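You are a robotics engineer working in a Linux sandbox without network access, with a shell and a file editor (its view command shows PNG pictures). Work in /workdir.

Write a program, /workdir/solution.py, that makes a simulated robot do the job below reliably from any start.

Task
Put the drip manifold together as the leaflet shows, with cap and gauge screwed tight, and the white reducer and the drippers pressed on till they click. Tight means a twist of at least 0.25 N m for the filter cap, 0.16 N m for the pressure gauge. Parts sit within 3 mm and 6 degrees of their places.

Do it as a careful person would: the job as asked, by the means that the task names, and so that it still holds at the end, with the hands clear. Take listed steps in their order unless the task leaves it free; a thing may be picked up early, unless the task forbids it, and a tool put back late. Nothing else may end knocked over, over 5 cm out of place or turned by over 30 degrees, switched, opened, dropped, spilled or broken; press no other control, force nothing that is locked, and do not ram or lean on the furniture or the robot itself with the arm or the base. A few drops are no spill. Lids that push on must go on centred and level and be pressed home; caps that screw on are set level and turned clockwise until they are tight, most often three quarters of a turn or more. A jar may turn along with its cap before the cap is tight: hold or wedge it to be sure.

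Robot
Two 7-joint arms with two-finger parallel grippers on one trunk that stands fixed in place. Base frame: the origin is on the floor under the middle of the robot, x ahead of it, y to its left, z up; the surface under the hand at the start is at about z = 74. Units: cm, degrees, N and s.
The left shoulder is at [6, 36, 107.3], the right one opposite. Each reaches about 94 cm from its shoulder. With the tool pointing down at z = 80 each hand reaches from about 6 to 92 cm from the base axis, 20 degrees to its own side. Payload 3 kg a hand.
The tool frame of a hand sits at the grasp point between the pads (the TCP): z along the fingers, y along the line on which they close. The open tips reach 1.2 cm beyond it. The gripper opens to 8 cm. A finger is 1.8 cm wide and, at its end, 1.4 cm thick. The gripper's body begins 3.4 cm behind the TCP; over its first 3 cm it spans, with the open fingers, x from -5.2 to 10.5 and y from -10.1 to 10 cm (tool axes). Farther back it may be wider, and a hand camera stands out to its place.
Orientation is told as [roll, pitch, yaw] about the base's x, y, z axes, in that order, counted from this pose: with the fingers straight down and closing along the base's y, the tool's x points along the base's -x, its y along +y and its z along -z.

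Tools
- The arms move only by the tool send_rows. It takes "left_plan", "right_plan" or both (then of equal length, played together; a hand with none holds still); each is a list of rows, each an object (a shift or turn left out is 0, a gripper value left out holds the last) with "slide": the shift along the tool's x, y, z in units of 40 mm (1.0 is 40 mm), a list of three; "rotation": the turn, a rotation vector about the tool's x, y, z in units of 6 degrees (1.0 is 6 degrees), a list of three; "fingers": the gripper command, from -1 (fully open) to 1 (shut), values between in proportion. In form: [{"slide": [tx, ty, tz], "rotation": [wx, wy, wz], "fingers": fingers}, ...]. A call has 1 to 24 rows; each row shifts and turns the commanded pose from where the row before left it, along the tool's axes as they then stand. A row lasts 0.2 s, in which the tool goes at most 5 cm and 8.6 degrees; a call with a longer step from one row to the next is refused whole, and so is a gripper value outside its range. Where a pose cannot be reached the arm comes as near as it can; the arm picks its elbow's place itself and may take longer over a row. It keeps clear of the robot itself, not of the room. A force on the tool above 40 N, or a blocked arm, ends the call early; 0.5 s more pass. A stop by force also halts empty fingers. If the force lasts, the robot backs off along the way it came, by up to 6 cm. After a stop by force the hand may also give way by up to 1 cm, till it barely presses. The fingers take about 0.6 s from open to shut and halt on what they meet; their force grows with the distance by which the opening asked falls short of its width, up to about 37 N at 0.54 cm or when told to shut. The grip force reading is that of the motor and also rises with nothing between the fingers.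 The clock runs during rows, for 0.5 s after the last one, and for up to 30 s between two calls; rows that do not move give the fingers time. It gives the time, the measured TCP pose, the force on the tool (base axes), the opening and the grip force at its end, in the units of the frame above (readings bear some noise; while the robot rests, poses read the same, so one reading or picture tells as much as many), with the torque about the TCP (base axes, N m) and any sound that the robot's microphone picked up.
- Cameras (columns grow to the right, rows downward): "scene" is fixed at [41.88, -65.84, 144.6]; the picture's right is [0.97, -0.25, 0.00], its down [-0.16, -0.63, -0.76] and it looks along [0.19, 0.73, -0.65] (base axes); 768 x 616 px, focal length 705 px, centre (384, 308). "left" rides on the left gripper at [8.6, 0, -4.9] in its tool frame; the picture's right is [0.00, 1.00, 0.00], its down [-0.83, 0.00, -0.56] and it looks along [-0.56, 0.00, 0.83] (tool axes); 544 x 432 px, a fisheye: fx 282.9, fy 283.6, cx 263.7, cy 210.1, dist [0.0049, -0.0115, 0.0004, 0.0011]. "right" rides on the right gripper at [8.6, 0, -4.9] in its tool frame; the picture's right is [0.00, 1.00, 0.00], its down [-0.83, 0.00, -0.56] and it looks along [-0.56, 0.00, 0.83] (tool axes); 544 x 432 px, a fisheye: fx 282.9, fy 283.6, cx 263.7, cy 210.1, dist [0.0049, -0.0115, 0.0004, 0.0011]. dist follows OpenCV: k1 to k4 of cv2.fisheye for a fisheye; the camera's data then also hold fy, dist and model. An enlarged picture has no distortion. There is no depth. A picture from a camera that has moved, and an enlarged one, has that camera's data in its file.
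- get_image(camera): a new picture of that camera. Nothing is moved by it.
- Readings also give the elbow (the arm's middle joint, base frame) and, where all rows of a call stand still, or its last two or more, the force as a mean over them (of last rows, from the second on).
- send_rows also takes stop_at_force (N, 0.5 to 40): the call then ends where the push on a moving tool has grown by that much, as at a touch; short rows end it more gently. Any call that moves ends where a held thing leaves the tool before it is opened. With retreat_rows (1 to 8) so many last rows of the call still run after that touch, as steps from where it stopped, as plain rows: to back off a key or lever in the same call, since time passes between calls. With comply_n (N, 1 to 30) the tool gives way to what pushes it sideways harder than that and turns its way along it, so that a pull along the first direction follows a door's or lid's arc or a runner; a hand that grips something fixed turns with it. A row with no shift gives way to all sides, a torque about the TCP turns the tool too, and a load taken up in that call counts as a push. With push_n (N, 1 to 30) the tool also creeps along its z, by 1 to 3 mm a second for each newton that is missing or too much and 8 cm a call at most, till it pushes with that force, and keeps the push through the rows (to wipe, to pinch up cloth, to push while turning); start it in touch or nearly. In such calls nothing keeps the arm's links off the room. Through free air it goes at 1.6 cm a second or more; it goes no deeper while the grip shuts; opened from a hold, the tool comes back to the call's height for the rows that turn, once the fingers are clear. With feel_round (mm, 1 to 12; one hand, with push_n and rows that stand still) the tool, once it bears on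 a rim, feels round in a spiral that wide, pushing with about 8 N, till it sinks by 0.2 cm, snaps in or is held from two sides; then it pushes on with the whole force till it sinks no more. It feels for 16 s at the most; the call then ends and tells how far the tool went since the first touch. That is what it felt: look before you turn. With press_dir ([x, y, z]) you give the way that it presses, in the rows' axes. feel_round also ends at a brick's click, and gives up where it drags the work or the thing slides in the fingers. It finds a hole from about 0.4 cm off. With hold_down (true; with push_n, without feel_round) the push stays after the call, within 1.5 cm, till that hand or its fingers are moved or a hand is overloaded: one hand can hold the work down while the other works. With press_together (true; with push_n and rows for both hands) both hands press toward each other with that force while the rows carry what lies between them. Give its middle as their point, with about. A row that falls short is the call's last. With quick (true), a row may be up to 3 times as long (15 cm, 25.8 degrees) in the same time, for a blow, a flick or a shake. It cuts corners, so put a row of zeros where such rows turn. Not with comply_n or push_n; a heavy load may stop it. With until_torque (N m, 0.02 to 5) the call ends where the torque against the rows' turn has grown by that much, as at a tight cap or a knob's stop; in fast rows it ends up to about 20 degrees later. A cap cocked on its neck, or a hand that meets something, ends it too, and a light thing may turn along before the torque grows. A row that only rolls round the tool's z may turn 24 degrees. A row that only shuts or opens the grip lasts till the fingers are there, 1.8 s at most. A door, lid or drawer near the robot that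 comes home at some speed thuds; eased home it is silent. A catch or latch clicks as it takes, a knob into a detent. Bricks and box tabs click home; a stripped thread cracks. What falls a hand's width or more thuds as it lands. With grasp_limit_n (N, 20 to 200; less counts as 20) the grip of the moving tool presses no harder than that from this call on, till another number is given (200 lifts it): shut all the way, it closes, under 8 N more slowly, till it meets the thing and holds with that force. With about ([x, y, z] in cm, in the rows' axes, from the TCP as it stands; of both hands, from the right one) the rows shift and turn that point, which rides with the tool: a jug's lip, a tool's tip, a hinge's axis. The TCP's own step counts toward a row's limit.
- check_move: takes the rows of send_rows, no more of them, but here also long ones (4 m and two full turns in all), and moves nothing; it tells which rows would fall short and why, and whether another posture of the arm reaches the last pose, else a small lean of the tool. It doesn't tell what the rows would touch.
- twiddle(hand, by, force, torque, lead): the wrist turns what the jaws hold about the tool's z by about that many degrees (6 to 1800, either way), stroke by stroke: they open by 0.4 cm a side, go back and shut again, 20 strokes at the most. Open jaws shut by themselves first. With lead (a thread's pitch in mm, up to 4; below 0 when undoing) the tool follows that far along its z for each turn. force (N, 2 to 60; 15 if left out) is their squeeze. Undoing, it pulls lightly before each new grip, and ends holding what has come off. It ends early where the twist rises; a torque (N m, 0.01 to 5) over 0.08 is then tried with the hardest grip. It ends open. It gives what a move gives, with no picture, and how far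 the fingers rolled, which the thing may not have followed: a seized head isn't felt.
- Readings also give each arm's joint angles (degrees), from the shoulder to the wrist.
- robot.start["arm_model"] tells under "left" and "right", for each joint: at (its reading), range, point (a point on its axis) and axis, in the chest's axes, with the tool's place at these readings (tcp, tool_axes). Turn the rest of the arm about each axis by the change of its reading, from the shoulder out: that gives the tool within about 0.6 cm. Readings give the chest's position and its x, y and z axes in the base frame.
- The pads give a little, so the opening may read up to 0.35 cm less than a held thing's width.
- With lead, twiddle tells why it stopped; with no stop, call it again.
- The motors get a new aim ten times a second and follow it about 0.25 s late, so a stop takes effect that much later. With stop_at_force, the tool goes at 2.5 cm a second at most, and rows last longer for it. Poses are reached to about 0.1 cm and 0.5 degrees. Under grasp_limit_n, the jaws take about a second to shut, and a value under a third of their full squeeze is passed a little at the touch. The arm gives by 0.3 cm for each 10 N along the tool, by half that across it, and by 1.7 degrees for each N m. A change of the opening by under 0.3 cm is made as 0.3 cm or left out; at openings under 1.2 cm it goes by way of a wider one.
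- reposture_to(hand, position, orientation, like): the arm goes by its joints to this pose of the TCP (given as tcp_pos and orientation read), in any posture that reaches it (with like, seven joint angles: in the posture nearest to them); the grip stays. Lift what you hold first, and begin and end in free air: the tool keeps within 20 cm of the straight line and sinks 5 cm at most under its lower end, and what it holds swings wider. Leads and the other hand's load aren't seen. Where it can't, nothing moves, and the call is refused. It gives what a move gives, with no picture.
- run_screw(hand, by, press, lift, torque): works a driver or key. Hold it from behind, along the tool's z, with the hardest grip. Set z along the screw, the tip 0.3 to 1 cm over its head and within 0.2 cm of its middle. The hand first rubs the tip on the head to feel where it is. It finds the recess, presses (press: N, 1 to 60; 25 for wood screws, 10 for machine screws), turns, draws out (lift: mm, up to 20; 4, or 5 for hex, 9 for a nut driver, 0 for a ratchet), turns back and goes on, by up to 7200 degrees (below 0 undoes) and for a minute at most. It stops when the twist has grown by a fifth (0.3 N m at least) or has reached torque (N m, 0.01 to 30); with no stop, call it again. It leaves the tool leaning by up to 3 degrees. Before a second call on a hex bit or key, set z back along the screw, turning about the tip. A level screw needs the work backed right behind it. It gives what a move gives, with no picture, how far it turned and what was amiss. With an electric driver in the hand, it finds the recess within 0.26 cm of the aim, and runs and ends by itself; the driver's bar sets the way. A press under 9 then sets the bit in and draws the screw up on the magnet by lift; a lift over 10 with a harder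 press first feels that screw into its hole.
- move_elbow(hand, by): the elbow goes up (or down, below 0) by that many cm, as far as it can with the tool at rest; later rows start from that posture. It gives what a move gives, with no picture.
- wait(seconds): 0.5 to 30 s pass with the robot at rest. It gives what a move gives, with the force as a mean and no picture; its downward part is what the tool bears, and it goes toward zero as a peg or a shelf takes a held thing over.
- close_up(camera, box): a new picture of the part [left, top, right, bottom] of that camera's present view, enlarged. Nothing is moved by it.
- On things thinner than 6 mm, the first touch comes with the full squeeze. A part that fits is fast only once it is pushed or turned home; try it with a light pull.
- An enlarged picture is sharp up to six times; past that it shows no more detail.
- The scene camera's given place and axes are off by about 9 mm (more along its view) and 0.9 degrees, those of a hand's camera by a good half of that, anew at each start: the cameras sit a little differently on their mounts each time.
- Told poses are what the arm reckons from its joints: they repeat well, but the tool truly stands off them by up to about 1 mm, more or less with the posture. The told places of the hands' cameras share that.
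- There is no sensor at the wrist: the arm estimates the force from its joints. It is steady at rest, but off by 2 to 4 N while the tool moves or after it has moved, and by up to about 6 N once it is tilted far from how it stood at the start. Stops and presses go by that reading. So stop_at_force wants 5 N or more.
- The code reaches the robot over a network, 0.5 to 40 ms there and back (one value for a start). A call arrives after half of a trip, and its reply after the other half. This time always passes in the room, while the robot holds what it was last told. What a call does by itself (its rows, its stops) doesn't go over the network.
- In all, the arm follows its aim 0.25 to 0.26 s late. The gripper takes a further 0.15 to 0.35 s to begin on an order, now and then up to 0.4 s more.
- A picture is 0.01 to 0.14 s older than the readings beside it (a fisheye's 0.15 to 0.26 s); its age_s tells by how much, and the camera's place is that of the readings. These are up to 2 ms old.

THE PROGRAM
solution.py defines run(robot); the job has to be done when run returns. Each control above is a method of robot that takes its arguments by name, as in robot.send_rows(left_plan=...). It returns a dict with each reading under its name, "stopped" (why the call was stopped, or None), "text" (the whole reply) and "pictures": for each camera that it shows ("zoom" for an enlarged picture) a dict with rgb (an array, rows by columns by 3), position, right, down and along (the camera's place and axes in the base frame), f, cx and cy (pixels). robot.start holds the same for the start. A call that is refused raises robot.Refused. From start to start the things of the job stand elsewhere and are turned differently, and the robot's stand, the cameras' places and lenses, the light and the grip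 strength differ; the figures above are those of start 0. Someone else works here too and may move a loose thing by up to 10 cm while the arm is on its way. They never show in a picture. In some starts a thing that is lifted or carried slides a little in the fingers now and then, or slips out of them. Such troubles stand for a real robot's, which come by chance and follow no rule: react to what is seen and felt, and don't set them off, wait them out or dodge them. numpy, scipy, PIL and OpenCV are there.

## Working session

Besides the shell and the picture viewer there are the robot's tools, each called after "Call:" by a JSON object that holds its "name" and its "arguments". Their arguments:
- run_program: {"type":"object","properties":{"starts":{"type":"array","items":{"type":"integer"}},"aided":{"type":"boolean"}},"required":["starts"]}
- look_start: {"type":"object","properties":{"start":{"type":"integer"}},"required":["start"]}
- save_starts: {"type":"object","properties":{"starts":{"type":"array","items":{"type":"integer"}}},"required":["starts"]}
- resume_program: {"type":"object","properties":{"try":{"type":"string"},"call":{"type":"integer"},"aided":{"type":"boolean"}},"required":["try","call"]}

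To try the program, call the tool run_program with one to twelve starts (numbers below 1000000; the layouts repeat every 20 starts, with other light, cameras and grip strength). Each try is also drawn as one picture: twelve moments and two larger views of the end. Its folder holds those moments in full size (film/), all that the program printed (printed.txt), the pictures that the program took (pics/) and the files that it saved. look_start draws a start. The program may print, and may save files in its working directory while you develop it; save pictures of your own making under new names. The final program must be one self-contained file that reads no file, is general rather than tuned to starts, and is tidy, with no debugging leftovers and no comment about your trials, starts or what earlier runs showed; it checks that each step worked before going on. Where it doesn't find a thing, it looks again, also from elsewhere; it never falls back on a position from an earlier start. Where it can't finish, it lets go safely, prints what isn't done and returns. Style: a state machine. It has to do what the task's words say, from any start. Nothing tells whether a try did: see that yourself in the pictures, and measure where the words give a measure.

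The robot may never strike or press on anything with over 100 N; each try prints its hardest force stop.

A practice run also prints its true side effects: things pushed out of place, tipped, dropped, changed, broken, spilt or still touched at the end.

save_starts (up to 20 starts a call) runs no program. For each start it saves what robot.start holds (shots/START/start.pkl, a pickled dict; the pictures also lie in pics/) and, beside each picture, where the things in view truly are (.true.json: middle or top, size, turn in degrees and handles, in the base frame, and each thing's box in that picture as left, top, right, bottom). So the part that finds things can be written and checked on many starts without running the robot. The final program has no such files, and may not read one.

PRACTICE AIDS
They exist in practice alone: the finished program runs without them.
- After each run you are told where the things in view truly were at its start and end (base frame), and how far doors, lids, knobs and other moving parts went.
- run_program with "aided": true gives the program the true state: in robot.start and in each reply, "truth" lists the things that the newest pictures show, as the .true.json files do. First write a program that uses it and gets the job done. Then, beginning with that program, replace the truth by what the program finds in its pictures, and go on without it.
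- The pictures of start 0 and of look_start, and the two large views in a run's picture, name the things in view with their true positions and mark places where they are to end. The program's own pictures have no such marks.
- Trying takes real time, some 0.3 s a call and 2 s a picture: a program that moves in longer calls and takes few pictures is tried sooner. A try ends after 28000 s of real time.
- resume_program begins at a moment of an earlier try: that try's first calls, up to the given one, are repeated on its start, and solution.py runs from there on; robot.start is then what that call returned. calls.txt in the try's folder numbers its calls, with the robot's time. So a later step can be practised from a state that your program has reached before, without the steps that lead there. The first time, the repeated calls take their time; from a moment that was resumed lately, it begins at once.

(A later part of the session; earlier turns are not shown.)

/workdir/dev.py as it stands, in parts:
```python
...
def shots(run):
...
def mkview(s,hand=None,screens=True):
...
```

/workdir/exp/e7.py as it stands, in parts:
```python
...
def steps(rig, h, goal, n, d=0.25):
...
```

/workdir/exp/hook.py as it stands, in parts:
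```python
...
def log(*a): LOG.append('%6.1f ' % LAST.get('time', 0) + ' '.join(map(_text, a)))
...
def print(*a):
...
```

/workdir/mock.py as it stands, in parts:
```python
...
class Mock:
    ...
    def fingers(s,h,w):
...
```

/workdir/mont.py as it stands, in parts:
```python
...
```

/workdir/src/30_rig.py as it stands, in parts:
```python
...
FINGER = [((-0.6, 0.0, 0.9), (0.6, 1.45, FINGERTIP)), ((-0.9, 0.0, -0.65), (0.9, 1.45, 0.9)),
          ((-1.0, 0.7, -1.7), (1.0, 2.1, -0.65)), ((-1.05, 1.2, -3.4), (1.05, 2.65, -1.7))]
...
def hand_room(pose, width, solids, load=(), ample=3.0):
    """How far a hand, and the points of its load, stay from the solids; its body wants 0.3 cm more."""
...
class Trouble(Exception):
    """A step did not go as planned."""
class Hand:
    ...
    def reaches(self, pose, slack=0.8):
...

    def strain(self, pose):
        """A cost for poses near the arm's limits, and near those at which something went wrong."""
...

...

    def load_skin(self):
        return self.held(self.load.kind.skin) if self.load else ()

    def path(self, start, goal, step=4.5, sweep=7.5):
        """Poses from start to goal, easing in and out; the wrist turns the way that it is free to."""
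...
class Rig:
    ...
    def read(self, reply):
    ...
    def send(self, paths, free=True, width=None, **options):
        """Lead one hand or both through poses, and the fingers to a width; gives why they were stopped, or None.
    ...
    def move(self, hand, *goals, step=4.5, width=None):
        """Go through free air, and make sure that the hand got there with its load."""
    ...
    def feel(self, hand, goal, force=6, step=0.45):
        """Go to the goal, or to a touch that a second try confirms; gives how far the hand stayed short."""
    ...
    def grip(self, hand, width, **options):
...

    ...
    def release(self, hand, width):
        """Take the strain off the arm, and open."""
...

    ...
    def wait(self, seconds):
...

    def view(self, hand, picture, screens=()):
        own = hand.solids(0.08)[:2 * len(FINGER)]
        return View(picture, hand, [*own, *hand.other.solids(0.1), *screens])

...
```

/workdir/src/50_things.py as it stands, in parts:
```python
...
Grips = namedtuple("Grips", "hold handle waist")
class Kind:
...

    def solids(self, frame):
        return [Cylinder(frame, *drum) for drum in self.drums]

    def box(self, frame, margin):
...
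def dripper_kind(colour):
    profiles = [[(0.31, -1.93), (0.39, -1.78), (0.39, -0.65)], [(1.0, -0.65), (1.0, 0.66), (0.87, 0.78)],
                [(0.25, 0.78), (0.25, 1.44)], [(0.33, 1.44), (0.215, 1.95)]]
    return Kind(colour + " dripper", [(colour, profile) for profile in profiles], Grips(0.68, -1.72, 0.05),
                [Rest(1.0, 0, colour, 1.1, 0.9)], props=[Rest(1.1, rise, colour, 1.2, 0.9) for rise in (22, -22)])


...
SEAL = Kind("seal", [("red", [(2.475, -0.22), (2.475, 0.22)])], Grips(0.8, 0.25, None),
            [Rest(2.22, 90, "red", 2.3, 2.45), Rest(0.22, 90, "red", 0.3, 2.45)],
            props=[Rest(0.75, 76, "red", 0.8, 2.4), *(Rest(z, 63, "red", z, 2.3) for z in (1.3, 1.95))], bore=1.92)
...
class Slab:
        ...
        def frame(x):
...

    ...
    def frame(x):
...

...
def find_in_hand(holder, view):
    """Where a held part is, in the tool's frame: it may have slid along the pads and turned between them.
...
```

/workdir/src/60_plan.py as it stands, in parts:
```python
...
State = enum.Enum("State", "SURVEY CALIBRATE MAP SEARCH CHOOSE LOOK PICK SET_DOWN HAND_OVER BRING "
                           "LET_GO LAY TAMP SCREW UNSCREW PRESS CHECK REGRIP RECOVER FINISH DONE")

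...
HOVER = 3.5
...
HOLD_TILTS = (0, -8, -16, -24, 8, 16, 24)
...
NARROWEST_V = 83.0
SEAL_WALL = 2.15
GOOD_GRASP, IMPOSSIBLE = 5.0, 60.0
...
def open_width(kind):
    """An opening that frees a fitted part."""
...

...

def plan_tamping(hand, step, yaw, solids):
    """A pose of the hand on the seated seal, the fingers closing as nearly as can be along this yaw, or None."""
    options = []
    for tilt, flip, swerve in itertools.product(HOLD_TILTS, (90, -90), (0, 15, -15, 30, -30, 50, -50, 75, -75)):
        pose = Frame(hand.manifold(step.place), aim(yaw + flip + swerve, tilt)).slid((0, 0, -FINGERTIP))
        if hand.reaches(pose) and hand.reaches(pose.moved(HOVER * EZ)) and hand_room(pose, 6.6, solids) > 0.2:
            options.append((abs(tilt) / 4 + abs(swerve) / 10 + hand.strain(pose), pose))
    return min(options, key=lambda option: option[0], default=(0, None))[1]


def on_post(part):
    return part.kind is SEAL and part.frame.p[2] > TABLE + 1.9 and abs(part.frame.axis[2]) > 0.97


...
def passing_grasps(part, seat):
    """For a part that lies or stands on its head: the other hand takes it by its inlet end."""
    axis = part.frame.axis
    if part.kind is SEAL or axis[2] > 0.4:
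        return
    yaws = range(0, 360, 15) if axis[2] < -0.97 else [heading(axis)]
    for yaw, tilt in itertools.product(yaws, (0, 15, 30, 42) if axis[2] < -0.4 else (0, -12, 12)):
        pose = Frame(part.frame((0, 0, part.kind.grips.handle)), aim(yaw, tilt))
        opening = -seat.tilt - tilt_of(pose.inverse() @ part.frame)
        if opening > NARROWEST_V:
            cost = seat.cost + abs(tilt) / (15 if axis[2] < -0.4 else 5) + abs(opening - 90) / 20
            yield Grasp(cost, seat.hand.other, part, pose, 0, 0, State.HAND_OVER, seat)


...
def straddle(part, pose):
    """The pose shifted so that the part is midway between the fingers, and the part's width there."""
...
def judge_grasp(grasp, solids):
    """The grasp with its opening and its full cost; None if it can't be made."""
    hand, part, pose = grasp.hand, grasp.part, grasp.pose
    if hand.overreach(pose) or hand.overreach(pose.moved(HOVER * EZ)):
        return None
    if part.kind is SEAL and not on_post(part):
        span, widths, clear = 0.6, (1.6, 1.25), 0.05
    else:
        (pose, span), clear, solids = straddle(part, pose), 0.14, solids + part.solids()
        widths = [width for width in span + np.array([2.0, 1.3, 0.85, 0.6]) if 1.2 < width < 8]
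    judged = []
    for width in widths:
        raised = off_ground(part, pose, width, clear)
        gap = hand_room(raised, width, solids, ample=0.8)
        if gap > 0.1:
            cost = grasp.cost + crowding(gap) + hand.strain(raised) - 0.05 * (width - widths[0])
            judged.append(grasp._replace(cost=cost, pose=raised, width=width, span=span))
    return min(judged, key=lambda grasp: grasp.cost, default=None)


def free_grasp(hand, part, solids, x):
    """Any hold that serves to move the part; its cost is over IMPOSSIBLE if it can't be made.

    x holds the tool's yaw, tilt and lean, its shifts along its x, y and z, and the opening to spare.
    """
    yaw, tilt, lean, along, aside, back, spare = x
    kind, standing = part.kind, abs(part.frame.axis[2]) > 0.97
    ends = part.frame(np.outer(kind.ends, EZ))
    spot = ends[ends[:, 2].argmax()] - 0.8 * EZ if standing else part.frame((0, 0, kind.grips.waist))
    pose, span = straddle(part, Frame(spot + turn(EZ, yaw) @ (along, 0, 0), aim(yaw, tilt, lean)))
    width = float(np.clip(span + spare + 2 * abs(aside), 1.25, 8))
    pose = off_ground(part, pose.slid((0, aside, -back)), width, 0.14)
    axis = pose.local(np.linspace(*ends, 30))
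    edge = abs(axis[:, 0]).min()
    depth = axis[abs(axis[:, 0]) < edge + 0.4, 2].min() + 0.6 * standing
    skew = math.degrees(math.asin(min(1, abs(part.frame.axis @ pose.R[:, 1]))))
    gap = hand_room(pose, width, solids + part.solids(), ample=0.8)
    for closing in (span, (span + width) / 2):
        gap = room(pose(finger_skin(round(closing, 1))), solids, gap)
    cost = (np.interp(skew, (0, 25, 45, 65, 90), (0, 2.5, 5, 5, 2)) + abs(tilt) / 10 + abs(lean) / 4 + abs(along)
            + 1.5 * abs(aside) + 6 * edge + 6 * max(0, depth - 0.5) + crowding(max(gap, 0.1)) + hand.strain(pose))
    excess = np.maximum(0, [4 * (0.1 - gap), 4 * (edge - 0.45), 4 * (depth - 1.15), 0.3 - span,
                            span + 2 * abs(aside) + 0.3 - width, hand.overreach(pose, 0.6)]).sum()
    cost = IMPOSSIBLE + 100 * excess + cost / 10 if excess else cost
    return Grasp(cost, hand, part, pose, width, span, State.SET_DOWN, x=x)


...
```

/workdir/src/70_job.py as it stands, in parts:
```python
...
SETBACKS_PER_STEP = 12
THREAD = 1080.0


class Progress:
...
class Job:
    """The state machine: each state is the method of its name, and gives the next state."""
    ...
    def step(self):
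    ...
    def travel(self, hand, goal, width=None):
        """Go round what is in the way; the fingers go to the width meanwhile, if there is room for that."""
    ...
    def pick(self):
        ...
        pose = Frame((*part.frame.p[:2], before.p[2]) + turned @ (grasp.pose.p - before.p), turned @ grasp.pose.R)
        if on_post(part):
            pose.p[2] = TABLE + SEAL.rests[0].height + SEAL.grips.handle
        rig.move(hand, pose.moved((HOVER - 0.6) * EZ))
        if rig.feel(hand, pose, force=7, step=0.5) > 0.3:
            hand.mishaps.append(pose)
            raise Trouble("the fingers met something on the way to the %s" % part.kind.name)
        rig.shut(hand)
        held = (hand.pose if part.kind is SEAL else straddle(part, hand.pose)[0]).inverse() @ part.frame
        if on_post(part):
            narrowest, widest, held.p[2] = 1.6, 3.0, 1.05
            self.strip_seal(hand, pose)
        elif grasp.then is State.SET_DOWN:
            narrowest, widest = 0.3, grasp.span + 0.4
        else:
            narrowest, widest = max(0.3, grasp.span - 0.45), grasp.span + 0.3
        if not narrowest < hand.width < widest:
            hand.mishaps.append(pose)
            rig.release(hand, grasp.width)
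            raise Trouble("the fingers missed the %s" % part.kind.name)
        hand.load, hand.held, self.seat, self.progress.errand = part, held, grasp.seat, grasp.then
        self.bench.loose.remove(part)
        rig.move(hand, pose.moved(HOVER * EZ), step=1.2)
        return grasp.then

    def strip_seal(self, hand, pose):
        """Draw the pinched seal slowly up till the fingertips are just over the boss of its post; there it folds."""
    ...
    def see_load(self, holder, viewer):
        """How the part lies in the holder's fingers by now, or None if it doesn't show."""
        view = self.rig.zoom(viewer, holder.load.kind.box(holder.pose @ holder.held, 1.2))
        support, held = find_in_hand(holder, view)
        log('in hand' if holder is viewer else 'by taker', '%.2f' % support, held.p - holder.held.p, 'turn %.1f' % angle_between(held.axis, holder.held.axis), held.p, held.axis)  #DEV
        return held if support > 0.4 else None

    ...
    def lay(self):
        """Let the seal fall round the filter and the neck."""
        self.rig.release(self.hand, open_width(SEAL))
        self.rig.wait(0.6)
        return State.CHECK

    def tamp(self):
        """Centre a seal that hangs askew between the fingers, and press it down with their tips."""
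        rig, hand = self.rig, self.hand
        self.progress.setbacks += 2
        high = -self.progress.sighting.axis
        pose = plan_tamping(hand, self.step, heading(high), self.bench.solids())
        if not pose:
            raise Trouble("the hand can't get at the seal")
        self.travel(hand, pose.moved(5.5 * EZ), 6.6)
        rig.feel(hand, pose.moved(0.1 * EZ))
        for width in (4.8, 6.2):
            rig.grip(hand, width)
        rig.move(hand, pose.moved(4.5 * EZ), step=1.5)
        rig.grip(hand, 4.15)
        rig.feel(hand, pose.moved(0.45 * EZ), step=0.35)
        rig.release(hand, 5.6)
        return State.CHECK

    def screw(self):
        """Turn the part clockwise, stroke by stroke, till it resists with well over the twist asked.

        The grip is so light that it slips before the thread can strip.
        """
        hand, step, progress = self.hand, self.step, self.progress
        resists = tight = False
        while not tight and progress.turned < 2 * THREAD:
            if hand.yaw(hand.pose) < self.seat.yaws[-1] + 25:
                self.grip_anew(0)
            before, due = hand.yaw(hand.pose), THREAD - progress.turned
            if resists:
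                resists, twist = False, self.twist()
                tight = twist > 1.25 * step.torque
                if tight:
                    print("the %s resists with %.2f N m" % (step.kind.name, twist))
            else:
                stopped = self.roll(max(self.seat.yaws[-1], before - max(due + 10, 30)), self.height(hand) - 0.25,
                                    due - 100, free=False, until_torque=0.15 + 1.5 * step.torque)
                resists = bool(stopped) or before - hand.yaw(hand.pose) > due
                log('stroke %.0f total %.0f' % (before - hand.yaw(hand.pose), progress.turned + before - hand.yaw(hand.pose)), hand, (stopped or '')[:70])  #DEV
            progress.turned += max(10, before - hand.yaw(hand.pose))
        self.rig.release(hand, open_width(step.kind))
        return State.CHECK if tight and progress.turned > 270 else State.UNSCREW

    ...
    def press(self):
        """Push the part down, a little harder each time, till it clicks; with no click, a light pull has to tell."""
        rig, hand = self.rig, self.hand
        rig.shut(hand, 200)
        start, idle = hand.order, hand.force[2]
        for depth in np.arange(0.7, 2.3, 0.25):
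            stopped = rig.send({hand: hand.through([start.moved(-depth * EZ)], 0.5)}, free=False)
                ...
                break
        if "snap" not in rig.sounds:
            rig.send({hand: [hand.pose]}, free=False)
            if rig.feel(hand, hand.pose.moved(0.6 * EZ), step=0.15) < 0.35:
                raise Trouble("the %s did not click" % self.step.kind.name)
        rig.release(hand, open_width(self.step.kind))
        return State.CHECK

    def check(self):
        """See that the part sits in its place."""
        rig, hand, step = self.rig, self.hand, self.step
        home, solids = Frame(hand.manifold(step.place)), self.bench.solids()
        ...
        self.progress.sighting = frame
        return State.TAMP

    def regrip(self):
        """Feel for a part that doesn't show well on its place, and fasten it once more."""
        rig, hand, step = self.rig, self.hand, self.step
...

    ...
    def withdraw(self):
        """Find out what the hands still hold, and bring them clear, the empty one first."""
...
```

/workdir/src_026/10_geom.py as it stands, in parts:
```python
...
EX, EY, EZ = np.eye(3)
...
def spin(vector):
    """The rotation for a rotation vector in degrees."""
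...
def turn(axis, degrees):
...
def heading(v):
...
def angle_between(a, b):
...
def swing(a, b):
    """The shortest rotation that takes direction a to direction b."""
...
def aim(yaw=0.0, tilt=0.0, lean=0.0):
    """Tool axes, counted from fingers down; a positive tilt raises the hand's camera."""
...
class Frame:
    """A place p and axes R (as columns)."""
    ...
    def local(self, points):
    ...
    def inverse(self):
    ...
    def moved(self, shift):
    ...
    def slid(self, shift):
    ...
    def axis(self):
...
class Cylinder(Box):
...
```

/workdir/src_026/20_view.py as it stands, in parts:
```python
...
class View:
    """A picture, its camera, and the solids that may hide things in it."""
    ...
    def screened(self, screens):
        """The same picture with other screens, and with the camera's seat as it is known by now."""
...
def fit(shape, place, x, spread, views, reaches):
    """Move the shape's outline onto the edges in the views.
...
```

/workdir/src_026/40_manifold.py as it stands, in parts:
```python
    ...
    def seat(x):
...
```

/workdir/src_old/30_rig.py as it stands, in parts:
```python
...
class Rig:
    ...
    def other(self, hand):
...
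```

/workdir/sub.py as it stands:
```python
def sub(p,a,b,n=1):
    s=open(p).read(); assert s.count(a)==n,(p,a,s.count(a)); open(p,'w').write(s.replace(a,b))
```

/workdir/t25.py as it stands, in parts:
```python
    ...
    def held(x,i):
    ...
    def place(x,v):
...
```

```bash
cd /workdir && cp -r src src_029 && cat > ed1.py <<'EOF'
from sub import sub
R,T,P,J='src/30_rig.py','src/50_things.py','src/60_plan.py','src/70_job.py'
sub(R,'''    def load_skin(self):''','''    def fingers(self):
        return self.solids(0.08)[:2 * len(FINGER)]

    def load_skin(self):''')
sub(R,'''        own = hand.solids(0.08)[:2 * len(FINGER)]
        return View(picture, hand, [*own, *hand.other.solids(0.1), *screens])''','''        return View(picture, hand, [*hand.fingers(), *hand.other.solids(0.1), *screens])''')
sub(J,'''        support, held = find_in_hand(holder, view)''','''        support, held = find_in_hand(holder, view.screened(viewer.fingers()))''')
sub(T,'Grips(0.68, -1.72, 0.05)','Grips(1.0, -1.72, 0.05)')
sub(P,'''        pose = Frame(part.frame((0, 0, part.kind.grips.handle)), aim(yaw, tilt))
''','''        pose = Frame(part.frame((0, 0, part.kind.grips.handle - (axis[2] > -0.4) * abs(tilt) / 50)), aim(yaw, tilt))
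''')
sub(P,'straddle(part, pose), 0.14, solids','straddle(part, pose), 0.2, solids')
sub(P,'(0, aside, -back)), width, 0.14)','(0, aside, -back)), width, 0.2)')
sub(J,'''        elif grasp.then is State.SET_DOWN:
            narrowest, widest = 0.3, grasp.span + 0.4
        else:
            narrowest, widest = max(0.3, grasp.span - 0.45), grasp.span + 0.3
''','''        elif grasp.then is State.SET_DOWN:
            narrowest, widest = 0.3, grasp.span + 0.4
        else:
            thick = part.kind.thickness(part.kind.grips.handle) if grasp.then is State.HAND_OVER else grasp.span
            narrowest, widest = max(0.3, thick - 0.45), thick + 0.3
''')
sub(T,'''    def solids(self, frame):
        return [Cylinder(frame, *drum) for drum in self.drums]
''','''    def thickness(self, z):
        return next(2 * radius for radius, _, high in self.drums if high > z)

    def solids(self, frame):
        return [Cylinder(frame, *drum) for drum in self.drums]
''')
sub(J,'''            if rig.feel(hand, hand.pose.moved(0.6 * EZ), step=0.15) < 0.35:
                raise Trouble("the %s did not click" % self.step.kind.name)
        rig.release(hand, open_width(self.step.kind))
        return State.CHECK
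''','''            if rig.feel(hand, hand.pose.moved(0.6 * EZ), step=0.15) < 0.35:
                print("the %s did not click" % self.step.kind.name)
                self.progress.setbacks += 2
                rig.feel(hand, start, step=0.2)
                then = State.REGRIP
        rig.release(hand, open_width(self.step.kind))
        return then
''')
sub(J,'''        start, idle = hand.order, hand.force[2]
''','''        start, idle, then = hand.order, hand.force[2], State.CHECK
''')
sub(J,'''"""Feel for a part that doesn't show well on its place, and fasten it once more."""''','''"""Take hold afresh of a part that isn't surely fast on its place, and fasten it once more."""''')
s=open(P).read(); a=s.index('def plan_tamping'); b=s.index('def on_post')
s=s[:a]+'''def plan_levelling(hand, step, seen, solids):
    """The hand's poses across a seal that hangs askew: as it hangs, and when it is level at its place."""
    options = []
    for yaw, tilt in itertools.product(range(0, 360, 10), HOLD_TILTS):
        hold = Frame(R=aim(yaw, tilt)).slid((0, 0, -0.65))
        poses = [Frame(seen.p, swing(EZ, seen.axis)) @ hold, Frame(hand.manifold(step.place)) @ hold]
        tried = [poses[0], poses[0].moved(HOVER * EZ), poses[1].moved(0.9 * EZ)]
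        if all(hand.reaches(pose) and hand_room(pose, 6.2, solids) > 0.05 for pose in tried):
            leaning = sum(angle_between(pose.axis, -EZ) ** 2 for pose in poses) / 200
            options.append((leaning + 20 * abs(poses[0].R[2, 1]) + hand.strain(poses[0]), poses))
    return min(options, key=lambda option: option[0], default=(0, None))[1]


'''+s[b:]
s=s.replace('LAY TAMP SCREW','LAY LEVEL SCREW')
open(P,'w').write(s)
s=open(J).read(); a=s.index('    def tamp('); b=s.index('    def screw(')
s=s[:a]+'''    def level(self):
        """Take a seal that hangs askew lightly across, lift it off the neck, and let it down level."""
        rig, hand = self.rig, self.hand
        self.progress.setbacks += 2
        poses = plan_levelling(hand, self.step, self.progress.sighting, self.bench.solids())
        if not poses:
            raise Trouble("the hand can't get at the seal")
        hanging, home = poses
        self.travel(hand, hanging.moved(HOVER * EZ), 6.2)
        rig.feel(hand, hanging)
        rig.grip(hand, LEVEL_WIDTH)
        rig.move(hand, home.moved(2.3 * EZ), step=0.3)
        rig.feel(hand, home.moved(LEVEL_END * EZ), step=0.25)
        rig.release(hand, 6.2)
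        return State.CHECK

'''+s[b:]
s=s.replace('State.TAMP','State.LEVEL').replace('THREAD = 1080.0\n','THREAD = 1080.0\nLEVEL_WIDTH, LEVEL_END = 4.7, 0.9\n')
open(J,'w').write(s)
EOF
python3 ed1.py && python3 build.py && ./lg.sh 029_start263 190 | sed -n '/BRING seal/,$p' | head -60
```

```text
2070 lines
 140.4 == BRING seal
 144.0 move L [75.37  3.73 88.75] y-41 t0 F[0.8 1.5 1. ] M[-0.24 -0.03 -0.08] w0.62  
 144.0   in hand fits [1.0, 1.0, 1.0, 1.0]
 144.0 in hand 1.03 [ 0.03  0.   -0.05] turn 0.0 [-0.   -2.14  1.06] [ 0. -0. -1.]
 146.2 move L [75.45  3.74 86.26] y-41 t0 F[-0.3  0.9 -0.9] M[-0.02 -0.02 -0.06] w0.62  
 148.1 feel L [75.5   3.73 85.34] y-42 t0 F[-0.5  1.   0.8] M[-0.14  0.02 -0.03] w0.62 short 0.09 
 148.1 bears at 3.70
 148.1 == LAY seal
 149.7 grip 1.6 L [75.57  3.77 85.32] y-42 t0 F[-0.7  0.3  0.4] M[-0.01  0.   -0.02] w1.62
 150.8 == CHECK seal
 152.9 move L [75.54  3.75 89.34] y-42 t0 F[1.1 1.  0.2] M[-0.02  0.19 -0.14] w1.62  
 152.9 check 1.00 [0.24 0.02 1.31] lean 29.7
 158.2 move L [70.7  -0.13 91.94] y-146 t32 F[ 0.8  2.7 -0.2] M[-0.3   0.2  -0.15] w7.96  
 158.2 check 0.99 [0.22 0.01 1.32] lean 30.0
 158.2 == TAMP seal
 162.5 move L [73.94  2.04 87.33] y-89 t0 F[-1.3  0.6  0. ] M[-0.03 -0.18 -0.11] w6.60  
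 166.4 feel L [73.93  2.09 81.94] y-89 t0 F[0.8 1.1 0.2] M[-0.04  0.13 -0.05] w6.60 short 0.10 
 167.7 grip 4.8 L [74.06  2.11 81.87] y-89 t0 F[ 3.5  0.  -0.3] M[ 0.1   0.16 -0.01] w4.84
 168.6 grip 6.2 L [73.97  2.09 81.86] y-89 t0 F[0.6 0.1 0.3] M[ 0.09  0.12 -0.03] w6.24
 170.7 move L [73.96  2.07 86.26] y-89 t0 F[ 1.   0.9 -0.1] M[ 0.02  0.26 -0.04] w6.24  
 172.2 grip 4.2 L [73.95  2.07 86.25] y-89 t0 F[ 1.   0.8 -0.3] M[ 0.03  0.25 -0.05] w4.12
 175.9 feel L [74.05  2.05 82.28] y-89 t0 F[0.4 0.8 0.6] M[-0.03  0.01  0.02] w4.14 short 0.10 
 177.7 grip 5.6 L [74.05  2.05 82.27] y-89 t0 F[0.  0.8 0.2] M[-0.03  0.01  0.02] w5.64
 177.7 == CHECK seal
 179.8 move L [73.99  2.04 86.22] y-89 t0 F[ 0.2  1.3 -0.3] M[-0.12  0.08  0.02] w5.64  
 179.8 check 0.97 [0.26 0.03 1.31] lean 31.3
 183.9 move L [70.75 -0.03 91.93] y-146 t32 F[0.  0.9 0.7] M[-0.31  0.17 -0.18] w8.00  
 183.9 check 0.97 [0.23 0.01 1.33] lean 30.6
 183.9 == TAMP seal
 188.2 move L [73.95  2.07 87.3 ] y-88 t-0 F[ 0.3 -0.7  0. ] M[ 0.22  0.13 -0.01] w6.48  
 192.1 feel L [73.98  2.07 81.87] y-87 t0 F[-0.1  0.8  0.4] M[-0.1   0.13  0.02] w6.48 short 0.04 
 193.7 grip 4.8 L [74.04  2.06 81.89] y-87 t0 F[2.3 0.2 0.9] M[-0.04  0.06  0.02] w4.84
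 194.8 grip 6.2 L [73.92  2.04 81.88] y-87 t0 F[0.2 0.7 1.5] M[-0.04  0.12  0.06] w6.24
 196.9 move L [74.    2.11 86.29] y-87 t0 F[-1.  -0.8  0.1] M[-0.01 -0.05 -0.06] w6.24  
 198.2 grip 4.2 L [74.    2.11 86.28] y-87 t0 F[-1.  -0.7  0. ] M[-0.02 -0.04 -0.08] w4.14
 201.9 feel L [73.97  2.09 82.28] y-87 t0 F[ 0.9 -0.4  1.9] M[0.   0.16 0.06] w4.16 short 0.07 
 203.5 grip 5.6 L [73.96  2.1  82.27] y-87 t0 F[ 0.4 -0.3  0.6] M[0.   0.2  0.06] w5.64
 203.5 == CHECK seal
 205.6 move L [73.99  2.09 86.3 ] y-87 t0 F[1.  0.9 0.6] M[-0.02  0.34 -0.07] w5.64  
 205.6 check 0.98 [0.28 0.05 1.31] lean 32.4
 209.6 move L [70.75 -0.1  91.86] y-147 t32 F[0.6 1.7 0.5] M[-0.33  0.24 -0.03] w8.00  
 209.6 check 1.00 [0.27 0.01 1.26] lean 31.3
 209.6 == TAMP seal
 214.0 move L [73.95  2.12 87.24] y-87 t0 F[-0.4 -0.2  1.4] M[-0.05  0.23 -0.06] w6.50  
 217.7 feel L [73.91  2.07 81.88] y-87 t0 F[1.1 0.9 0.3] M[-0.06  0.13 -0.1 ] w6.50 short 0.10 
 219.0 grip 4.8 L [74.04  2.08 81.9 ] y-87 t0 F[ 4.3  0.8 -0.3] M[-0.13  0.11 -0.08] w4.84
 220.1 grip 6.2 L [73.95  2.08 81.89] y-87 t0 F[0.6 1.  0.4] M[-0.12  0.12 -0.06] w6.24
 222.2 move L [73.97  2.1  86.27] y-87 t0 F[ 0.3 -0.8 -0.2] M[ 0.04  0.12 -0.06] w6.24  
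 223.7 grip 4.2 L [73.97  2.09 86.27] y-87 t0 F[ 0.3 -0.7 -0.3] M[ 0.04  0.12 -0.06] w4.14
 227.5 feel L [73.97  2.06 82.26] y-87 t0 F[1.1 0.4 2.3] M[0.   0.04 0.09] w4.16 short 0.07 
 229.1 grip 5.6 L [73.97  2.06 82.26] y-87 t0 F[0.7 0.4 0.5] M[0.02 0.08 0.1 ] w5.64
 229.1 == CHECK seal
 231.2 move L [73.92  2.02 86.25] y-87 t0 F[1.5 0.9 1.1] M[-0.02  0.14 -0.03] w5.64  
 231.2 check 0.98 [0.29 0.04 1.29] lean 32.6
 235.2 move L [70.69 -0.1  91.86] y-146 t32 F[0.6 0.7 0.3] M[-0.05  0.13 -0.13] w8.00  
 235.2 check 0.93 [0.26 0.03 1.34] lean 32.3
 235.2 == TAMP seal
 239.8 move L [74.    2.12 87.24] y-86 t0 F[ 0.3  0.9 -0.5] M[-0.11  0.08  0.13] w6.50  
 243.5 feel L [73.96  2.16 81.94] y-86 t0 F[0.2 0.2 0.8] M[ 0.04  0.15 -0.01] w6.50 short 0.10 
 244.8 grip 4.8 L [73.99  2.13 82.02] y-86 t0 F[0.3 1.2 1.6] M[-0.04 -0.05  0.01] w4.82
```

```bash
cd /workdir && export OMP_NUM_THREADS=1; cat > t35.py <<'EOF'
# seal in hand: loose fit
import dev,sys,glob,os
from dev import *
for run in sorted(os.listdir('runs')):
    if run[:3]<'019' or not os.path.exists(f'runs/{run}/shots.pkl'): continue
    for i,s in enumerate(shots(run)):
        if 'bring' in s['who'] and s['loads'] and list(s['loads'].values())[0][0]=='seal':
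            (hn,(kn,p,R)),=s['loads'].items(); v=mkview(s); tool=v.poses[hn]; g=tool@Frame(p,R)
            def fr(x): return Frame(g.p+tool.R@x[:3], spin(tool.R@np.r_[x[3:5],0])@g.R)
            f=fit(SEAL.shape,lambda x,v:v.camera.local(fr(x)(SEAL.shape.points)),np.zeros(5),(0.4,0.3,0.4,4,8),[v],(0.4,0.3,0.2,0.1,0.06,0.04))
            print(run,i,p,'->',p+f.x[:3],f.x[3:],'%.2f'%f.support,'w%.2f'%v.widths[hn])
EOF
python3 t35.py; grep -h -A3 "== CHECK seal" runs/0{19,2}*/log.txt | grep check | head -40
```

```text
024_start6 29 [ 0.011 -2.154  0.994] -> [ 0.002 -2.115  0.939] [0.6   0.237] 1.00 w0.63
026_start105 53 [ 0.011 -2.128  0.983] -> [-0.096 -2.126  0.933] [0.932 0.034] 1.00 w0.62
026_start107 36 [ 0.041 -2.174  1.034] -> [-0.065 -2.09   1.076] [-0.004 -0.245] 1.00 w0.61
026_start110 39 [ 0.016 -2.084  1.007] -> [-0.015 -2.127  1.035] [-0.339  0.12 ] 0.98 w0.62
026_start115 32 [ 0.022 -2.147  0.986] -> [-0.088 -2.126  0.978] [ 1.017 -0.058] 0.98 w0.62
029_start200 29 [-0.04  -2.181  0.947] -> [-0.027 -2.122  0.907] [0.082 0.504] 1.00 w0.64
029_start221 32 [-0.015 -2.137  0.944] -> [-0.037 -2.127  0.994] [-0.085  0.21 ] 1.00 w0.65
029_start242 30 [-0.035 -2.085  1.081] -> [ 0.    -2.127  1.079] [0.102 0.353] 0.98 w0.62
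029_start263 30 [-0.038 -2.146  1.114] -> [-0.001 -2.139  1.057] [-0.028  0.021] 1.00 w0.62
   [pic 30 left zoom<check<run]
   [pic 54 left zoom<check<run]
 337.0 check 1.03 [ 0.08 -0.02  0.11] lean 1.2
   [pic 37 left zoom<check<run]
 215.1 check 1.03 [0.01 0.12 0.05] lean 1.6
   [pic 40 left zoom<check<run]
 239.4 check 1.03 [-0.03 -0.01  0.08] lean 1.0
   [pic 33 left zoom<check<run]
 166.4 check 1.03 [-0.06  0.03  0.1 ] lean 0.3
   [pic 30 left zoom<check<run]
 163.6 check 1.03 [ 0.02 -0.03  0.12] lean 2.1
   [pic 33 left zoom<check<run]
 213.9 check 1.03 [-0.05  0.08  0.08] lean 0.9
   [pic 31 left zoom<check<run]
 159.9 check 1.03 [-0.03  0.    0.06] lean 2.2
   [pic 31 left zoom<check<run]
 152.9 check 1.00 [0.24 0.02 1.31] lean 29.7
   [pic 33 left zoom<check<run]
 179.8 check 0.97 [0.26 0.03 1.31] lean 31.3
   [pic 35 left zoom<check<run]
 205.6 check 0.98 [0.28 0.05 1.31] lean 32.4
   [pic 37 left zoom<check<run]
 231.2 check 0.98 [0.29 0.04 1.29] lean 32.6
   [pic 39 left zoom<check<run]
 256.9 check 0.97 [0.27 0.08 1.32] lean 32.8
   [pic 41 left zoom<check<run]
 283.9 check 0.95 [0.29 0.08 1.29] lean 32.7grep: runs/019*/log.txt: No such file or directory
```

```bash
cd /workdir && cat > ed2.py <<'EOF'
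from sub import sub
R,T,P,J='src/30_rig.py','src/50_things.py','src/60_plan.py','src/70_job.py'
sub(J,'''        """Let the seal fall round the filter and the neck."""
        self.rig.release(self.hand, open_width(SEAL))
        self.rig.wait(0.6)
        return State.CHECK
''','''        """Centre the seal closely, and let it fall round the filter and the neck."""
        rig, hand = self.rig, self.hand
        for _ in range(4):
            off = (hand.manifold(self.step.place) - hand.pose(hand.held.p)) * (1, 1, 0)
            log('lay off', off)  #DEV
            if np.linalg.norm(off) < 0.04:
                break
            rig.send({hand: [hand.order.moved(0.8 * off)] * 3}, free=False)
        hand.load = None
        rig.grip(hand, open_width(SEAL))
        rig.wait(0.6)
        return State.CHECK
''')
sub(J,'''        held = (hand.pose if part.kind is SEAL else straddle(part, hand.pose)[0]).inverse() @ part.frame
        if on_post(part):
            narrowest, widest, held.p[2] = 1.6, 3.0, 1.05
            self.strip_seal(hand, pose)
''','''        held = straddle(part, hand.pose)[0].inverse() @ part.frame
        if on_post(part):
            narrowest, widest, held.p[2] = 1.6, 3.0, 1.05
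            self.strip_seal(hand, pose)
        elif part.kind is SEAL:
            narrowest, widest = 0.3, 0.9
            held.p[1] = math.copysign(SEAL_WALL, hand.pose.local(part.frame.p)[1]) * abs(held.axis @ EZ) ** 0
''')
EOF
echo; sed -n '/def seal_grasps/,/^def straddle/p' src/60_plan.py
```

```text
def seal_grasps(part, hand):
    """To move the seal: across it while it is on its post, else by its wall."""
    up = swing(EZ, part.frame.axis * np.sign(part.frame.axis[2]))
    for yaw in range(0, 360, 15):
        out = up @ turn(EZ, yaw) @ EY
        ways = [(0, (0, 0, SEAL.grips.handle), aim(yaw))] if on_post(part) else [
            (abs(tilt) / 8 + 8 * max(0, -out[2]), SEAL_WALL * out + SEAL.grips.hold * EZ, aim(yaw + flip, tilt))
            for flip in (0, 180) for tilt in (0, -15, 15, -28)]
        for cost, offset, axes in ways:
            yield Grasp(cost, hand, part, Frame(part.frame.p + offset, axes), 0, 0, State.SET_DOWN)


def straddle(part, pose):
```

```bash
cd /workdir && cat > ed2.py <<'EOF'
from sub import sub
R,T,P,J='src/30_rig.py','src/50_things.py','src/60_plan.py','src/70_job.py'
sub(J,'''        """Let the seal fall round the filter and the neck."""
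        self.rig.release(self.hand, open_width(SEAL))
        self.rig.wait(0.6)
        return State.CHECK
''','''        """Centre the seal closely, and let it fall round the filter and the neck."""
        rig, hand = self.rig, self.hand
        for _ in range(4):
            off = (hand.manifold(self.step.place) - hand.pose(hand.held.p)) * (1, 1, 0)
            log('lay off', off)  #DEV
            if np.linalg.norm(off) < 0.04:
                break
            rig.send({hand: [hand.order.moved(0.8 * off)] * 3}, free=False)
        hand.load = None
        rig.grip(hand, open_width(SEAL))
        rig.wait(0.6)
        return State.CHECK
''')
sub(J,'''            self.strip_seal(hand, pose)
        elif grasp.then''','''            self.strip_seal(hand, pose)
        elif part.kind is SEAL:
            narrowest, widest, held.p[1] = 0.3, 1.0, math.copysign(SEAL_WALL, held.p[1])
        elif grasp.then''')
sub(P,'SEAL_WALL = 2.15','SEAL_WALL = 2.14')
EOF
python3 ed2.py; cat > exp/q4.py <<'EOF'
def drive(job,state,until=(State.DONE,),limit=5):
    while state not in until and state is not State.DONE:
        try:
            log('==',state.name,job.step.kind.name if job.steps else '')
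            state=getattr(job,state.name.lower())()
        except job.troubles as trouble:
            print("trouble in %s: %s"%(state.name,trouble)); job.progress.setbacks+=1; state=State.RECOVER
        if job.progress.setbacks>limit and state is not State.DONE: state=State.FINISH
    return state
def run(robot):
    global LEVEL_WIDTH, LEVEL_END
    job = Job(robot); drive(job, State.SURVEY, (State.CHOOSE,)); job.early = []
    st = drive(job, State.CHOOSE, (State.LAY,))
    if st is State.DONE: return
    rig, hand, step = job.rig, job.hand, job.step
    home = hand.manifold(step.place)
    rng = np.random.default_rng(int(abs(home[0] * 1000)))
    job.lay()
    st = job.check()
    variants = [(4.7, 0.9), (4.55, 1.7), (4.6, 0.9), (4.75, 0.9)]
    for k in range(12):
        if st is State.LEVEL:
            LEVEL_WIDTH, LEVEL_END = variants[(k + int(home[0])) % 4]
            for again in range(3):
                seen = job.progress.sighting
                job.progress.setbacks = 0
                st = drive(job, st, (State.CHECK,))
                if st is State.DONE: return
                st = drive(job, st, (State.LEVEL, State.CHOOSE))
                print('TRIAL', LEVEL_WIDTH, LEVEL_END, 'try', again, 'from', seen.p - home, 'lean %.0f' % angle_between(seen.axis, EZ), 'high at %.0f' % heading(-seen.axis), '->', st.name)
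                if st is not State.LEVEL: break
        if st is not State.CHOOSE or job.step.kind is SEAL: break
        job.steps.insert(0, step); job.bench.fitted.pop()
        pose = Frame(home + 1.1 * EZ, aim(job.seat.yaws[0]))
        job.travel(hand, pose.moved(4.5 * EZ), 6.2)
        rig.move(hand, pose.moved(0.6 * EZ), step=1.5); rig.feel(hand, pose)
        rig.grip(hand, 4.68)
        rig.move(hand, pose.moved(3.7 * EZ), step=0.6)
        off = turn(EZ, rng.uniform(0, 360)) @ EX * rng.uniform(0.15, 0.5)
        rig.move(hand, pose.moved(3.7 * EZ + off), step=0.6)
        print('DROP off', (hand.pose.p - home)[:2], np.linalg.norm((hand.pose.p - home)[:2]).round(2))
        rig.grip(hand, 6.2); rig.wait(0.6)
        st = drive(job, State.CHECK, (State.LEVEL, State.CHOOSE))
        print('   ->', st.name)
    job.withdraw()
EOF
python3 build.py exp/q4.py
```

```text
2125 lines
```

Call:
{"name": "run_program", "arguments": {"starts": [263,204,208,209]}}

```text
start 263: the program ran to its end; ended at 511 s after 287 calls; force stops 0; side effects: none; picture: runs/030_start263/film.png
truly, at the start (base frame, cm): mesh filter middle [71.5, 26.7, 77.0], turned 91.0 degrees; rubber seal middle [63.0, 22.2, 76.2], turned -90.0 degrees; filter cap middle [51.6, 8.6, 75.9], turned 155.0 degrees; pressure gauge middle [55.8, 26.9, 75.6], turned -53.0 degrees; pressure reducer middle [83.6, 21.2, 75.5], turned -21.0 degrees; dripper middle [55.9, -4.4, 75.0], turned 6.0 degrees; dripper middle [68.3, -21.8, 75.0], turned 78.0 degrees; dripper middle [81.5, -31.0, 75.0], turned 52.0 degrees; dripper middle [64.2, -24.7, 75.0], turned -83.0 degrees; dripper middle [90.9, -39.6, 75.0], turned -94.0 degrees; dripper middle [59.2, -35.5, 75.0], turned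 115.0 degrees
truly, at the end (base frame, cm): mesh filter middle [74.0, 2.1, 81.0], turned 50.0 degrees; rubber seal middle [74.0, 2.1, 80.6], turned -125.0 degrees; filter cap middle [51.6, 8.6, 75.9], turned 155.0 degrees; pressure gauge middle [55.8, 26.9, 75.6], turned -53.0 degrees; pressure reducer middle [83.6, 21.2, 75.5], turned -21.0 degrees; dripper middle [55.9, -4.4, 75.0], turned 6.0 degrees; dripper middle [68.3, -21.8, 75.0], turned 78.0 degrees; dripper middle [81.5, -31.0, 75.0], turned 52.0 degrees; dripper middle [64.2, -24.7, 75.0], turned -83.0 degrees; dripper middle [90.9, -39.6, 75.0], turned -94.0 degrees; dripper middle [59.2, -35.5, 75.0], turned 115.0 degrees
165 DROP off [0.26 0.32] 0.41
175    -> LEVEL
194 TRIAL 4.75 0.9 try 0 from [-0.21  0.12  1.18] lean 28 high at -28 -> CHOOSE
204 DROP off [-0.37 -0.11] 0.39
208    -> CHOOSE
218 DROP off [0.28 0.15] 0.32
228    -> LEVEL
248 TRIAL 4.55 1.7 try 0 from [0.15 0.04 1.25] lean 28 high at -158 -> CHOOSE
261 DROP off [ 0.24 -0.32] 0.4
265    -> CHOOSE
275 DROP off [-0.33  0.08] 0.34
279    -> CHOOSE
289 DROP off [0.11 0.13] 0.17
293    -> CHOOSE
303 DROP off [0.01 0.3 ] 0.3
312    -> LEVEL
328 TRIAL 4.55 1.7 try 0 from [0.02 0.01 1.08] lean 21 high at -147 -> CHOOSE
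342 DROP off [-0.41 -0.03] 0.41
351    -> LEVEL
368 TRIAL 4.6 0.9 try 0 from [-0.12 -0.2   1.17] lean 27 high at 72 -> CHOOSE
380 DROP off [0.14 0.19] 0.24
390    -> LEVEL
409 TRIAL 4.75 0.9 try 0 from [-0.2   0.09  1.18] lean 26 high at -20 -> CHOOSE
420 DROP off [-0.23 -0.17] 0.28
429    -> LEVEL
450 TRIAL 4.7 0.9 try 0 from [-0.22 -0.07  1.1 ] lean 27 high at 30 -> CHOOSE
462 DROP off [-0.2  -0.42] 0.46
472    -> LEVEL
489 TRIAL 4.55 1.7 try 0 from [-0.03  0.03  0.99] lean 17 high at -108 -> CHOOSE
501 DROP off [-0.41 -0.05] 0.41
505    -> CHOOSE
robot 511 s, real 1081 s, cpu 41 s, 58 pics

start 204: the program ran to its end; ended at 571 s after 316 calls; force stops 0; side effects: none; picture: runs/030_start204/film.png
truly, at the start (base frame, cm): mesh filter middle [81.7, 11.3, 77.0], turned -176.0 degrees; rubber seal middle [63.0, 32.2, 76.2], turned -90.0 degrees; filter cap middle [54.8, 41.0, 75.9], turned -104.0 degrees; pressure gauge middle [62.2, 0.2, 75.6], turned 63.0 degrees; pressure reducer middle [55.9, 19.2, 75.5], turned -8.0 degrees; dripper middle [66.4, 10.9, 75.0], turned -35.0 degrees; dripper middle [50.6, 12.4, 75.0], turned -179.0 degrees; dripper middle [50.6, -20.3, 75.0], turned -24.0 degrees; dripper middle [79.6, -20.6, 75.0], turned 20.0 degrees; dripper middle [56.6, -9.9, 75.0], turned 176.0 degrees; dripper middle [75.7, -31.0, 75.0], turned -91.0 degrees
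truly, at the end (base frame, cm): mesh filter middle [73.9, 12.0, 81.0], turned -30.0 degrees; rubber seal middle [74.0, 11.8, 81.8], turned -91.0 degrees; filter cap middle [54.8, 41.0, 75.9], turned -104.0 degrees; pressure gauge middle [62.2, 0.2, 75.6], turned 63.0 degrees; pressure reducer middle [55.9, 19.2, 75.5], turned -8.0 degrees; dripper middle [66.4, 10.9, 75.0], turned -35.0 degrees; dripper middle [50.6, 12.4, 75.0], turned -179.0 degrees; dripper middle [50.6, -20.3, 75.0], turned -24.0 degrees; dripper middle [79.6, -20.6, 75.0], turned 20.0 degrees; dripper middle [56.6, -9.9, 75.0], turned 176.0 degrees; dripper middle [75.7, -31.0, 75.0], turned -91.0 degrees
160 DROP off [ 0.25 -0.03] 0.25
169    -> LEVEL
186 TRIAL 4.6 0.9 try 0 from [ 0.05 -0.19  1.2 ] lean 28 high at 91 -> CHOOSE
198 DROP off [0.1  0.31] 0.32
206    -> LEVEL
223 TRIAL 4.75 0.9 try 0 from [0.07 0.14 1.08] lean 24 high at -115 -> CHOOSE
237 DROP off [-0.14 -0.13] 0.19
241    -> CHOOSE
251 DROP off [ 0.18 -0.28] 0.34
260    -> LEVEL
276 TRIAL 4.55 1.7 try 0 from [-0.09 -0.19  1.14] lean 28 high at 61 -> CHOOSE
289 DROP off [0.32 0.3 ] 0.44
297    -> LEVEL
318 TRIAL 4.6 0.9 try 0 from [0.17 0.1  1.2 ] lean 28 high at -141 -> CHOOSE
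330 DROP off [ 0.05 -0.36] 0.37
339    -> LEVEL
356 TRIAL 4.75 0.9 try 0 from [0.   0.01 1.12] lean 15 high at -34 -> CHOOSE
366 DROP off [-0.28 -0.15] 0.32
375    -> LEVEL
394 TRIAL 4.7 0.9 try 0 from [0.19 0.03 1.16] lean 26 high at -172 -> CHOOSE
406 DROP off [-0.22  0.13] 0.25
415    -> LEVEL
431 TRIAL 4.55 1.7 try 0 from [ 0.02 -0.22  1.28] lean 28 high at 91 -> CHOOSE
442 DROP off [ 0.03 -0.13] 0.14
451    -> LEVEL
468 TRIAL 4.6 0.9 try 0 from [0.06 0.2  1.16] lean 25 high at -98 -> CHOOSE
480 DROP off [ 0.06 -0.3 ] 0.31
489    -> LEVEL
506 TRIAL 4.75 0.9 try 0 from [ 0.03 -0.09  1.21] lean 20 high at 118 -> CHOOSE
517 DROP off [0.13 0.08] 0.15
526    -> LEVEL
544 TRIAL 4.7 0.9 try 0 from [ 0.2  -0.1   1.28] lean 26 high at 152 -> CHOOSE
555 DROP off [-0.15  0.31] 0.34
564    -> LEVEL
robot 571 s, real 1218 s, cpu 45 s, 64 pics

start 208: the program ran to its end; ended at 458 s after 263 calls; force stops 0; side effects: none; picture: runs/030_start208/film.png
truly, at the start (base frame, cm): mesh filter middle [58.8, -3.4, 77.0], turned -160.0 degrees; rubber seal middle [58.0, 17.2, 76.2], turned -90.0 degrees; filter cap middle [64.8, 25.3, 75.9], turned 88.0 degrees; pressure gauge middle [50.1, 0.0, 75.6], turned -150.0 degrees; pressure reducer middle [71.7, 34.5, 75.5], turned 149.0 degrees; dripper middle [75.3, -34.3, 75.0], turned 70.0 degrees; dripper middle [54.0, -46.2, 75.0], turned 63.0 degrees; dripper middle [59.0, -43.9, 75.0], turned -103.0 degrees; dripper middle [53.4, -9.9, 75.0], turned -157.0 degrees; dripper middle [71.8, -42.1, 75.0], turned 70.0 degrees; dripper middle [75.4, -15.9, 75.1], turned 7.0 degrees; leaflet middle [91.0, -10.3, 87.3], turned -95.0 degrees
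truly, at the end (base frame, cm): mesh filter middle [68.9, -3.0, 81.0], turned -118.0 degrees; rubber seal middle [69.0, -2.8, 81.7], turned -122.0 degrees; filter cap middle [64.8, 25.3, 75.9], turned 88.0 degrees; pressure gauge middle [50.1, 0.0, 75.6], turned -150.0 degrees; pressure reducer middle [71.7, 34.5, 75.5], turned 149.0 degrees; dripper middle [75.3, -34.3, 75.0], turned 70.0 degrees; dripper middle [54.0, -46.2, 75.0], turned 63.0 degrees; dripper middle [59.0, -43.9, 75.0], turned -103.0 degrees; dripper middle [53.4, -9.9, 75.0], turned -157.0 degrees; dripper middle [71.8, -42.1, 75.0], turned 70.0 degrees; dripper middle [75.4, -15.9, 75.1], turned 7.0 degrees
165 DROP off [ 0.36 -0.24] 0.43
174    -> LEVEL
193 TRIAL 4.6 0.9 try 0 from [ 0.15 -0.09  1.2 ] lean 28 high at 151 -> CHOOSE
204 DROP off [-0.23 -0.21] 0.31
209    -> CHOOSE
219 DROP off [0.11 0.2 ] 0.23
223    -> CHOOSE
233 DROP off [-0.03 -0.27] 0.27
237    -> CHOOSE
247 DROP off [-0.18 -0.09] 0.2
256    -> LEVEL
273 TRIAL 4.6 0.9 try 0 from [0.07 0.08 1.08] lean 26 high at -134 -> CHOOSE
286 DROP off [0.18 0.46] 0.5
290    -> CHOOSE
300 DROP off [0.08 0.3 ] 0.31
309    -> LEVEL
327 TRIAL 4.7 0.9 try 0 from [ 0.12 -0.14  1.27] lean 27 high at 142 -> CHOOSE
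338 DROP off [-0.43 -0.16] 0.46
347    -> LEVEL
365 TRIAL 4.55 1.7 try 0 from [ 0.06 -0.16  1.2 ] lean 28 high at 120 -> CHOOSE
376 DROP off [ 0.07 -0.26] 0.27
380    -> CHOOSE
390 DROP off [ 0.33 -0.34] 0.47
398    -> LEVEL
417 TRIAL 4.75 0.9 try 0 from [-0.08  0.03  1.04] lean 20 high at -72 -> CHOOSE
428 DROP off [-0.   -0.29] 0.29
432    -> CHOOSE
442 DROP off [-0.28 -0.12] 0.3
451    -> LEVEL
robot 458 s, real 979 s, cpu 38 s, 55 pics

start 209: the program ran to its end; ended at 508 s after 287 calls; force stops 0; side effects: none; picture: runs/030_start209/film.png
truly, at the start (base frame, cm): mesh filter middle [55.7, -11.8, 77.0], turned 122.0 degrees; rubber seal middle [63.0, 17.2, 76.2], turned -90.0 degrees; filter cap middle [83.0, 11.7, 75.9], turned -116.0 degrees; pressure gauge middle [62.5, -10.8, 75.6], turned -176.0 degrees; pressure reducer middle [80.4, 19.1, 75.5], turned 84.0 degrees; dripper middle [52.6, -25.5, 75.0], turned 86.0 degrees; dripper middle [78.7, -31.2, 75.0], turned -13.0 degrees; dripper middle [64.1, -38.2, 75.0], turned -128.0 degrees; dripper middle [66.1, -23.5, 75.0], turned -78.0 degrees; dripper middle [55.8, -29.8, 75.0], turned -89.0 degrees; dripper middle [62.1, -48.5, 75.0], turned -102.0 degrees
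truly, at the end (base frame, cm): mesh filter middle [73.9, -3.0, 81.0], turned 164.0 degrees; rubber seal middle [74.0, -2.9, 80.6], turned -27.0 degrees; filter cap middle [83.0, 11.7, 75.9], turned -116.0 degrees; pressure gauge middle [62.5, -10.8, 75.6], turned -176.0 degrees; pressure reducer middle [80.4, 19.1, 75.5], turned 84.0 degrees; dripper middle [52.6, -25.5, 75.0], turned 86.0 degrees; dripper middle [78.7, -31.2, 75.0], turned -13.0 degrees; dripper middle [64.1, -38.2, 75.0], turned -128.0 degrees; dripper middle [66.1, -23.5, 75.0], turned -78.0 degrees; dripper middle [55.8, -29.8, 75.0], turned -89.0 degrees; dripper middle [62.1, -48.5, 75.0], turned -102.0 degrees
176 TRIAL 4.55 1.7 try 0 from [-0.17 -0.17  1.19] lean 29 high at 54 -> CHOOSE
186 DROP off [-0.06  0.32] 0.32
196    -> LEVEL
217 TRIAL 4.6 0.9 try 0 from [ 0.1  -0.06  1.16] lean 23 high at 137 -> CHOOSE
230 DROP off [-0.02 -0.1 ] 0.1
239    -> LEVEL
256 TRIAL 4.75 0.9 try 0 from [-0.07  0.05  1.12] lean 18 high at -39 -> CHOOSE
269 DROP off [0.18 0.08] 0.2
273    -> CHOOSE
283 DROP off [-0.1  -0.21] 0.23
288    -> CHOOSE
298 DROP off [0.19 0.21] 0.28
307    -> LEVEL
326 TRIAL 4.6 0.9 try 0 from [-0.06 -0.08  1.08] lean 21 high at 61 -> CHOOSE
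337 DROP off [-0.35  0.16] 0.38
341    -> CHOOSE
351 DROP off [-0.31 -0.03] 0.31
360    -> LEVEL
376 TRIAL 4.7 0.9 try 0 from [0.04 0.04 1.06] lean 22 high at 176 -> CHOOSE
391 DROP off [-0.29 -0.16] 0.33
395    -> CHOOSE
405 DROP off [-0.32 -0.36] 0.48
415    -> LEVEL
434 TRIAL 4.6 0.9 try 0 from [-0.16 -0.14  1.24] lean 26 high at 51 -> CHOOSE
444 DROP off [-0.43  0.11] 0.44
453    -> LEVEL
471 TRIAL 4.75 0.9 try 0 from [-0.03  0.01  0.92] lean 14 high at -57 -> CHOOSE
483 DROP off [-0.47  0.11] 0.48
487    -> CHOOSE
497 DROP off [-0.04  0.32] 0.32
502    -> CHOOSE
robot 508 s, real 1067 s, cpu 40 s, 57 pics
```

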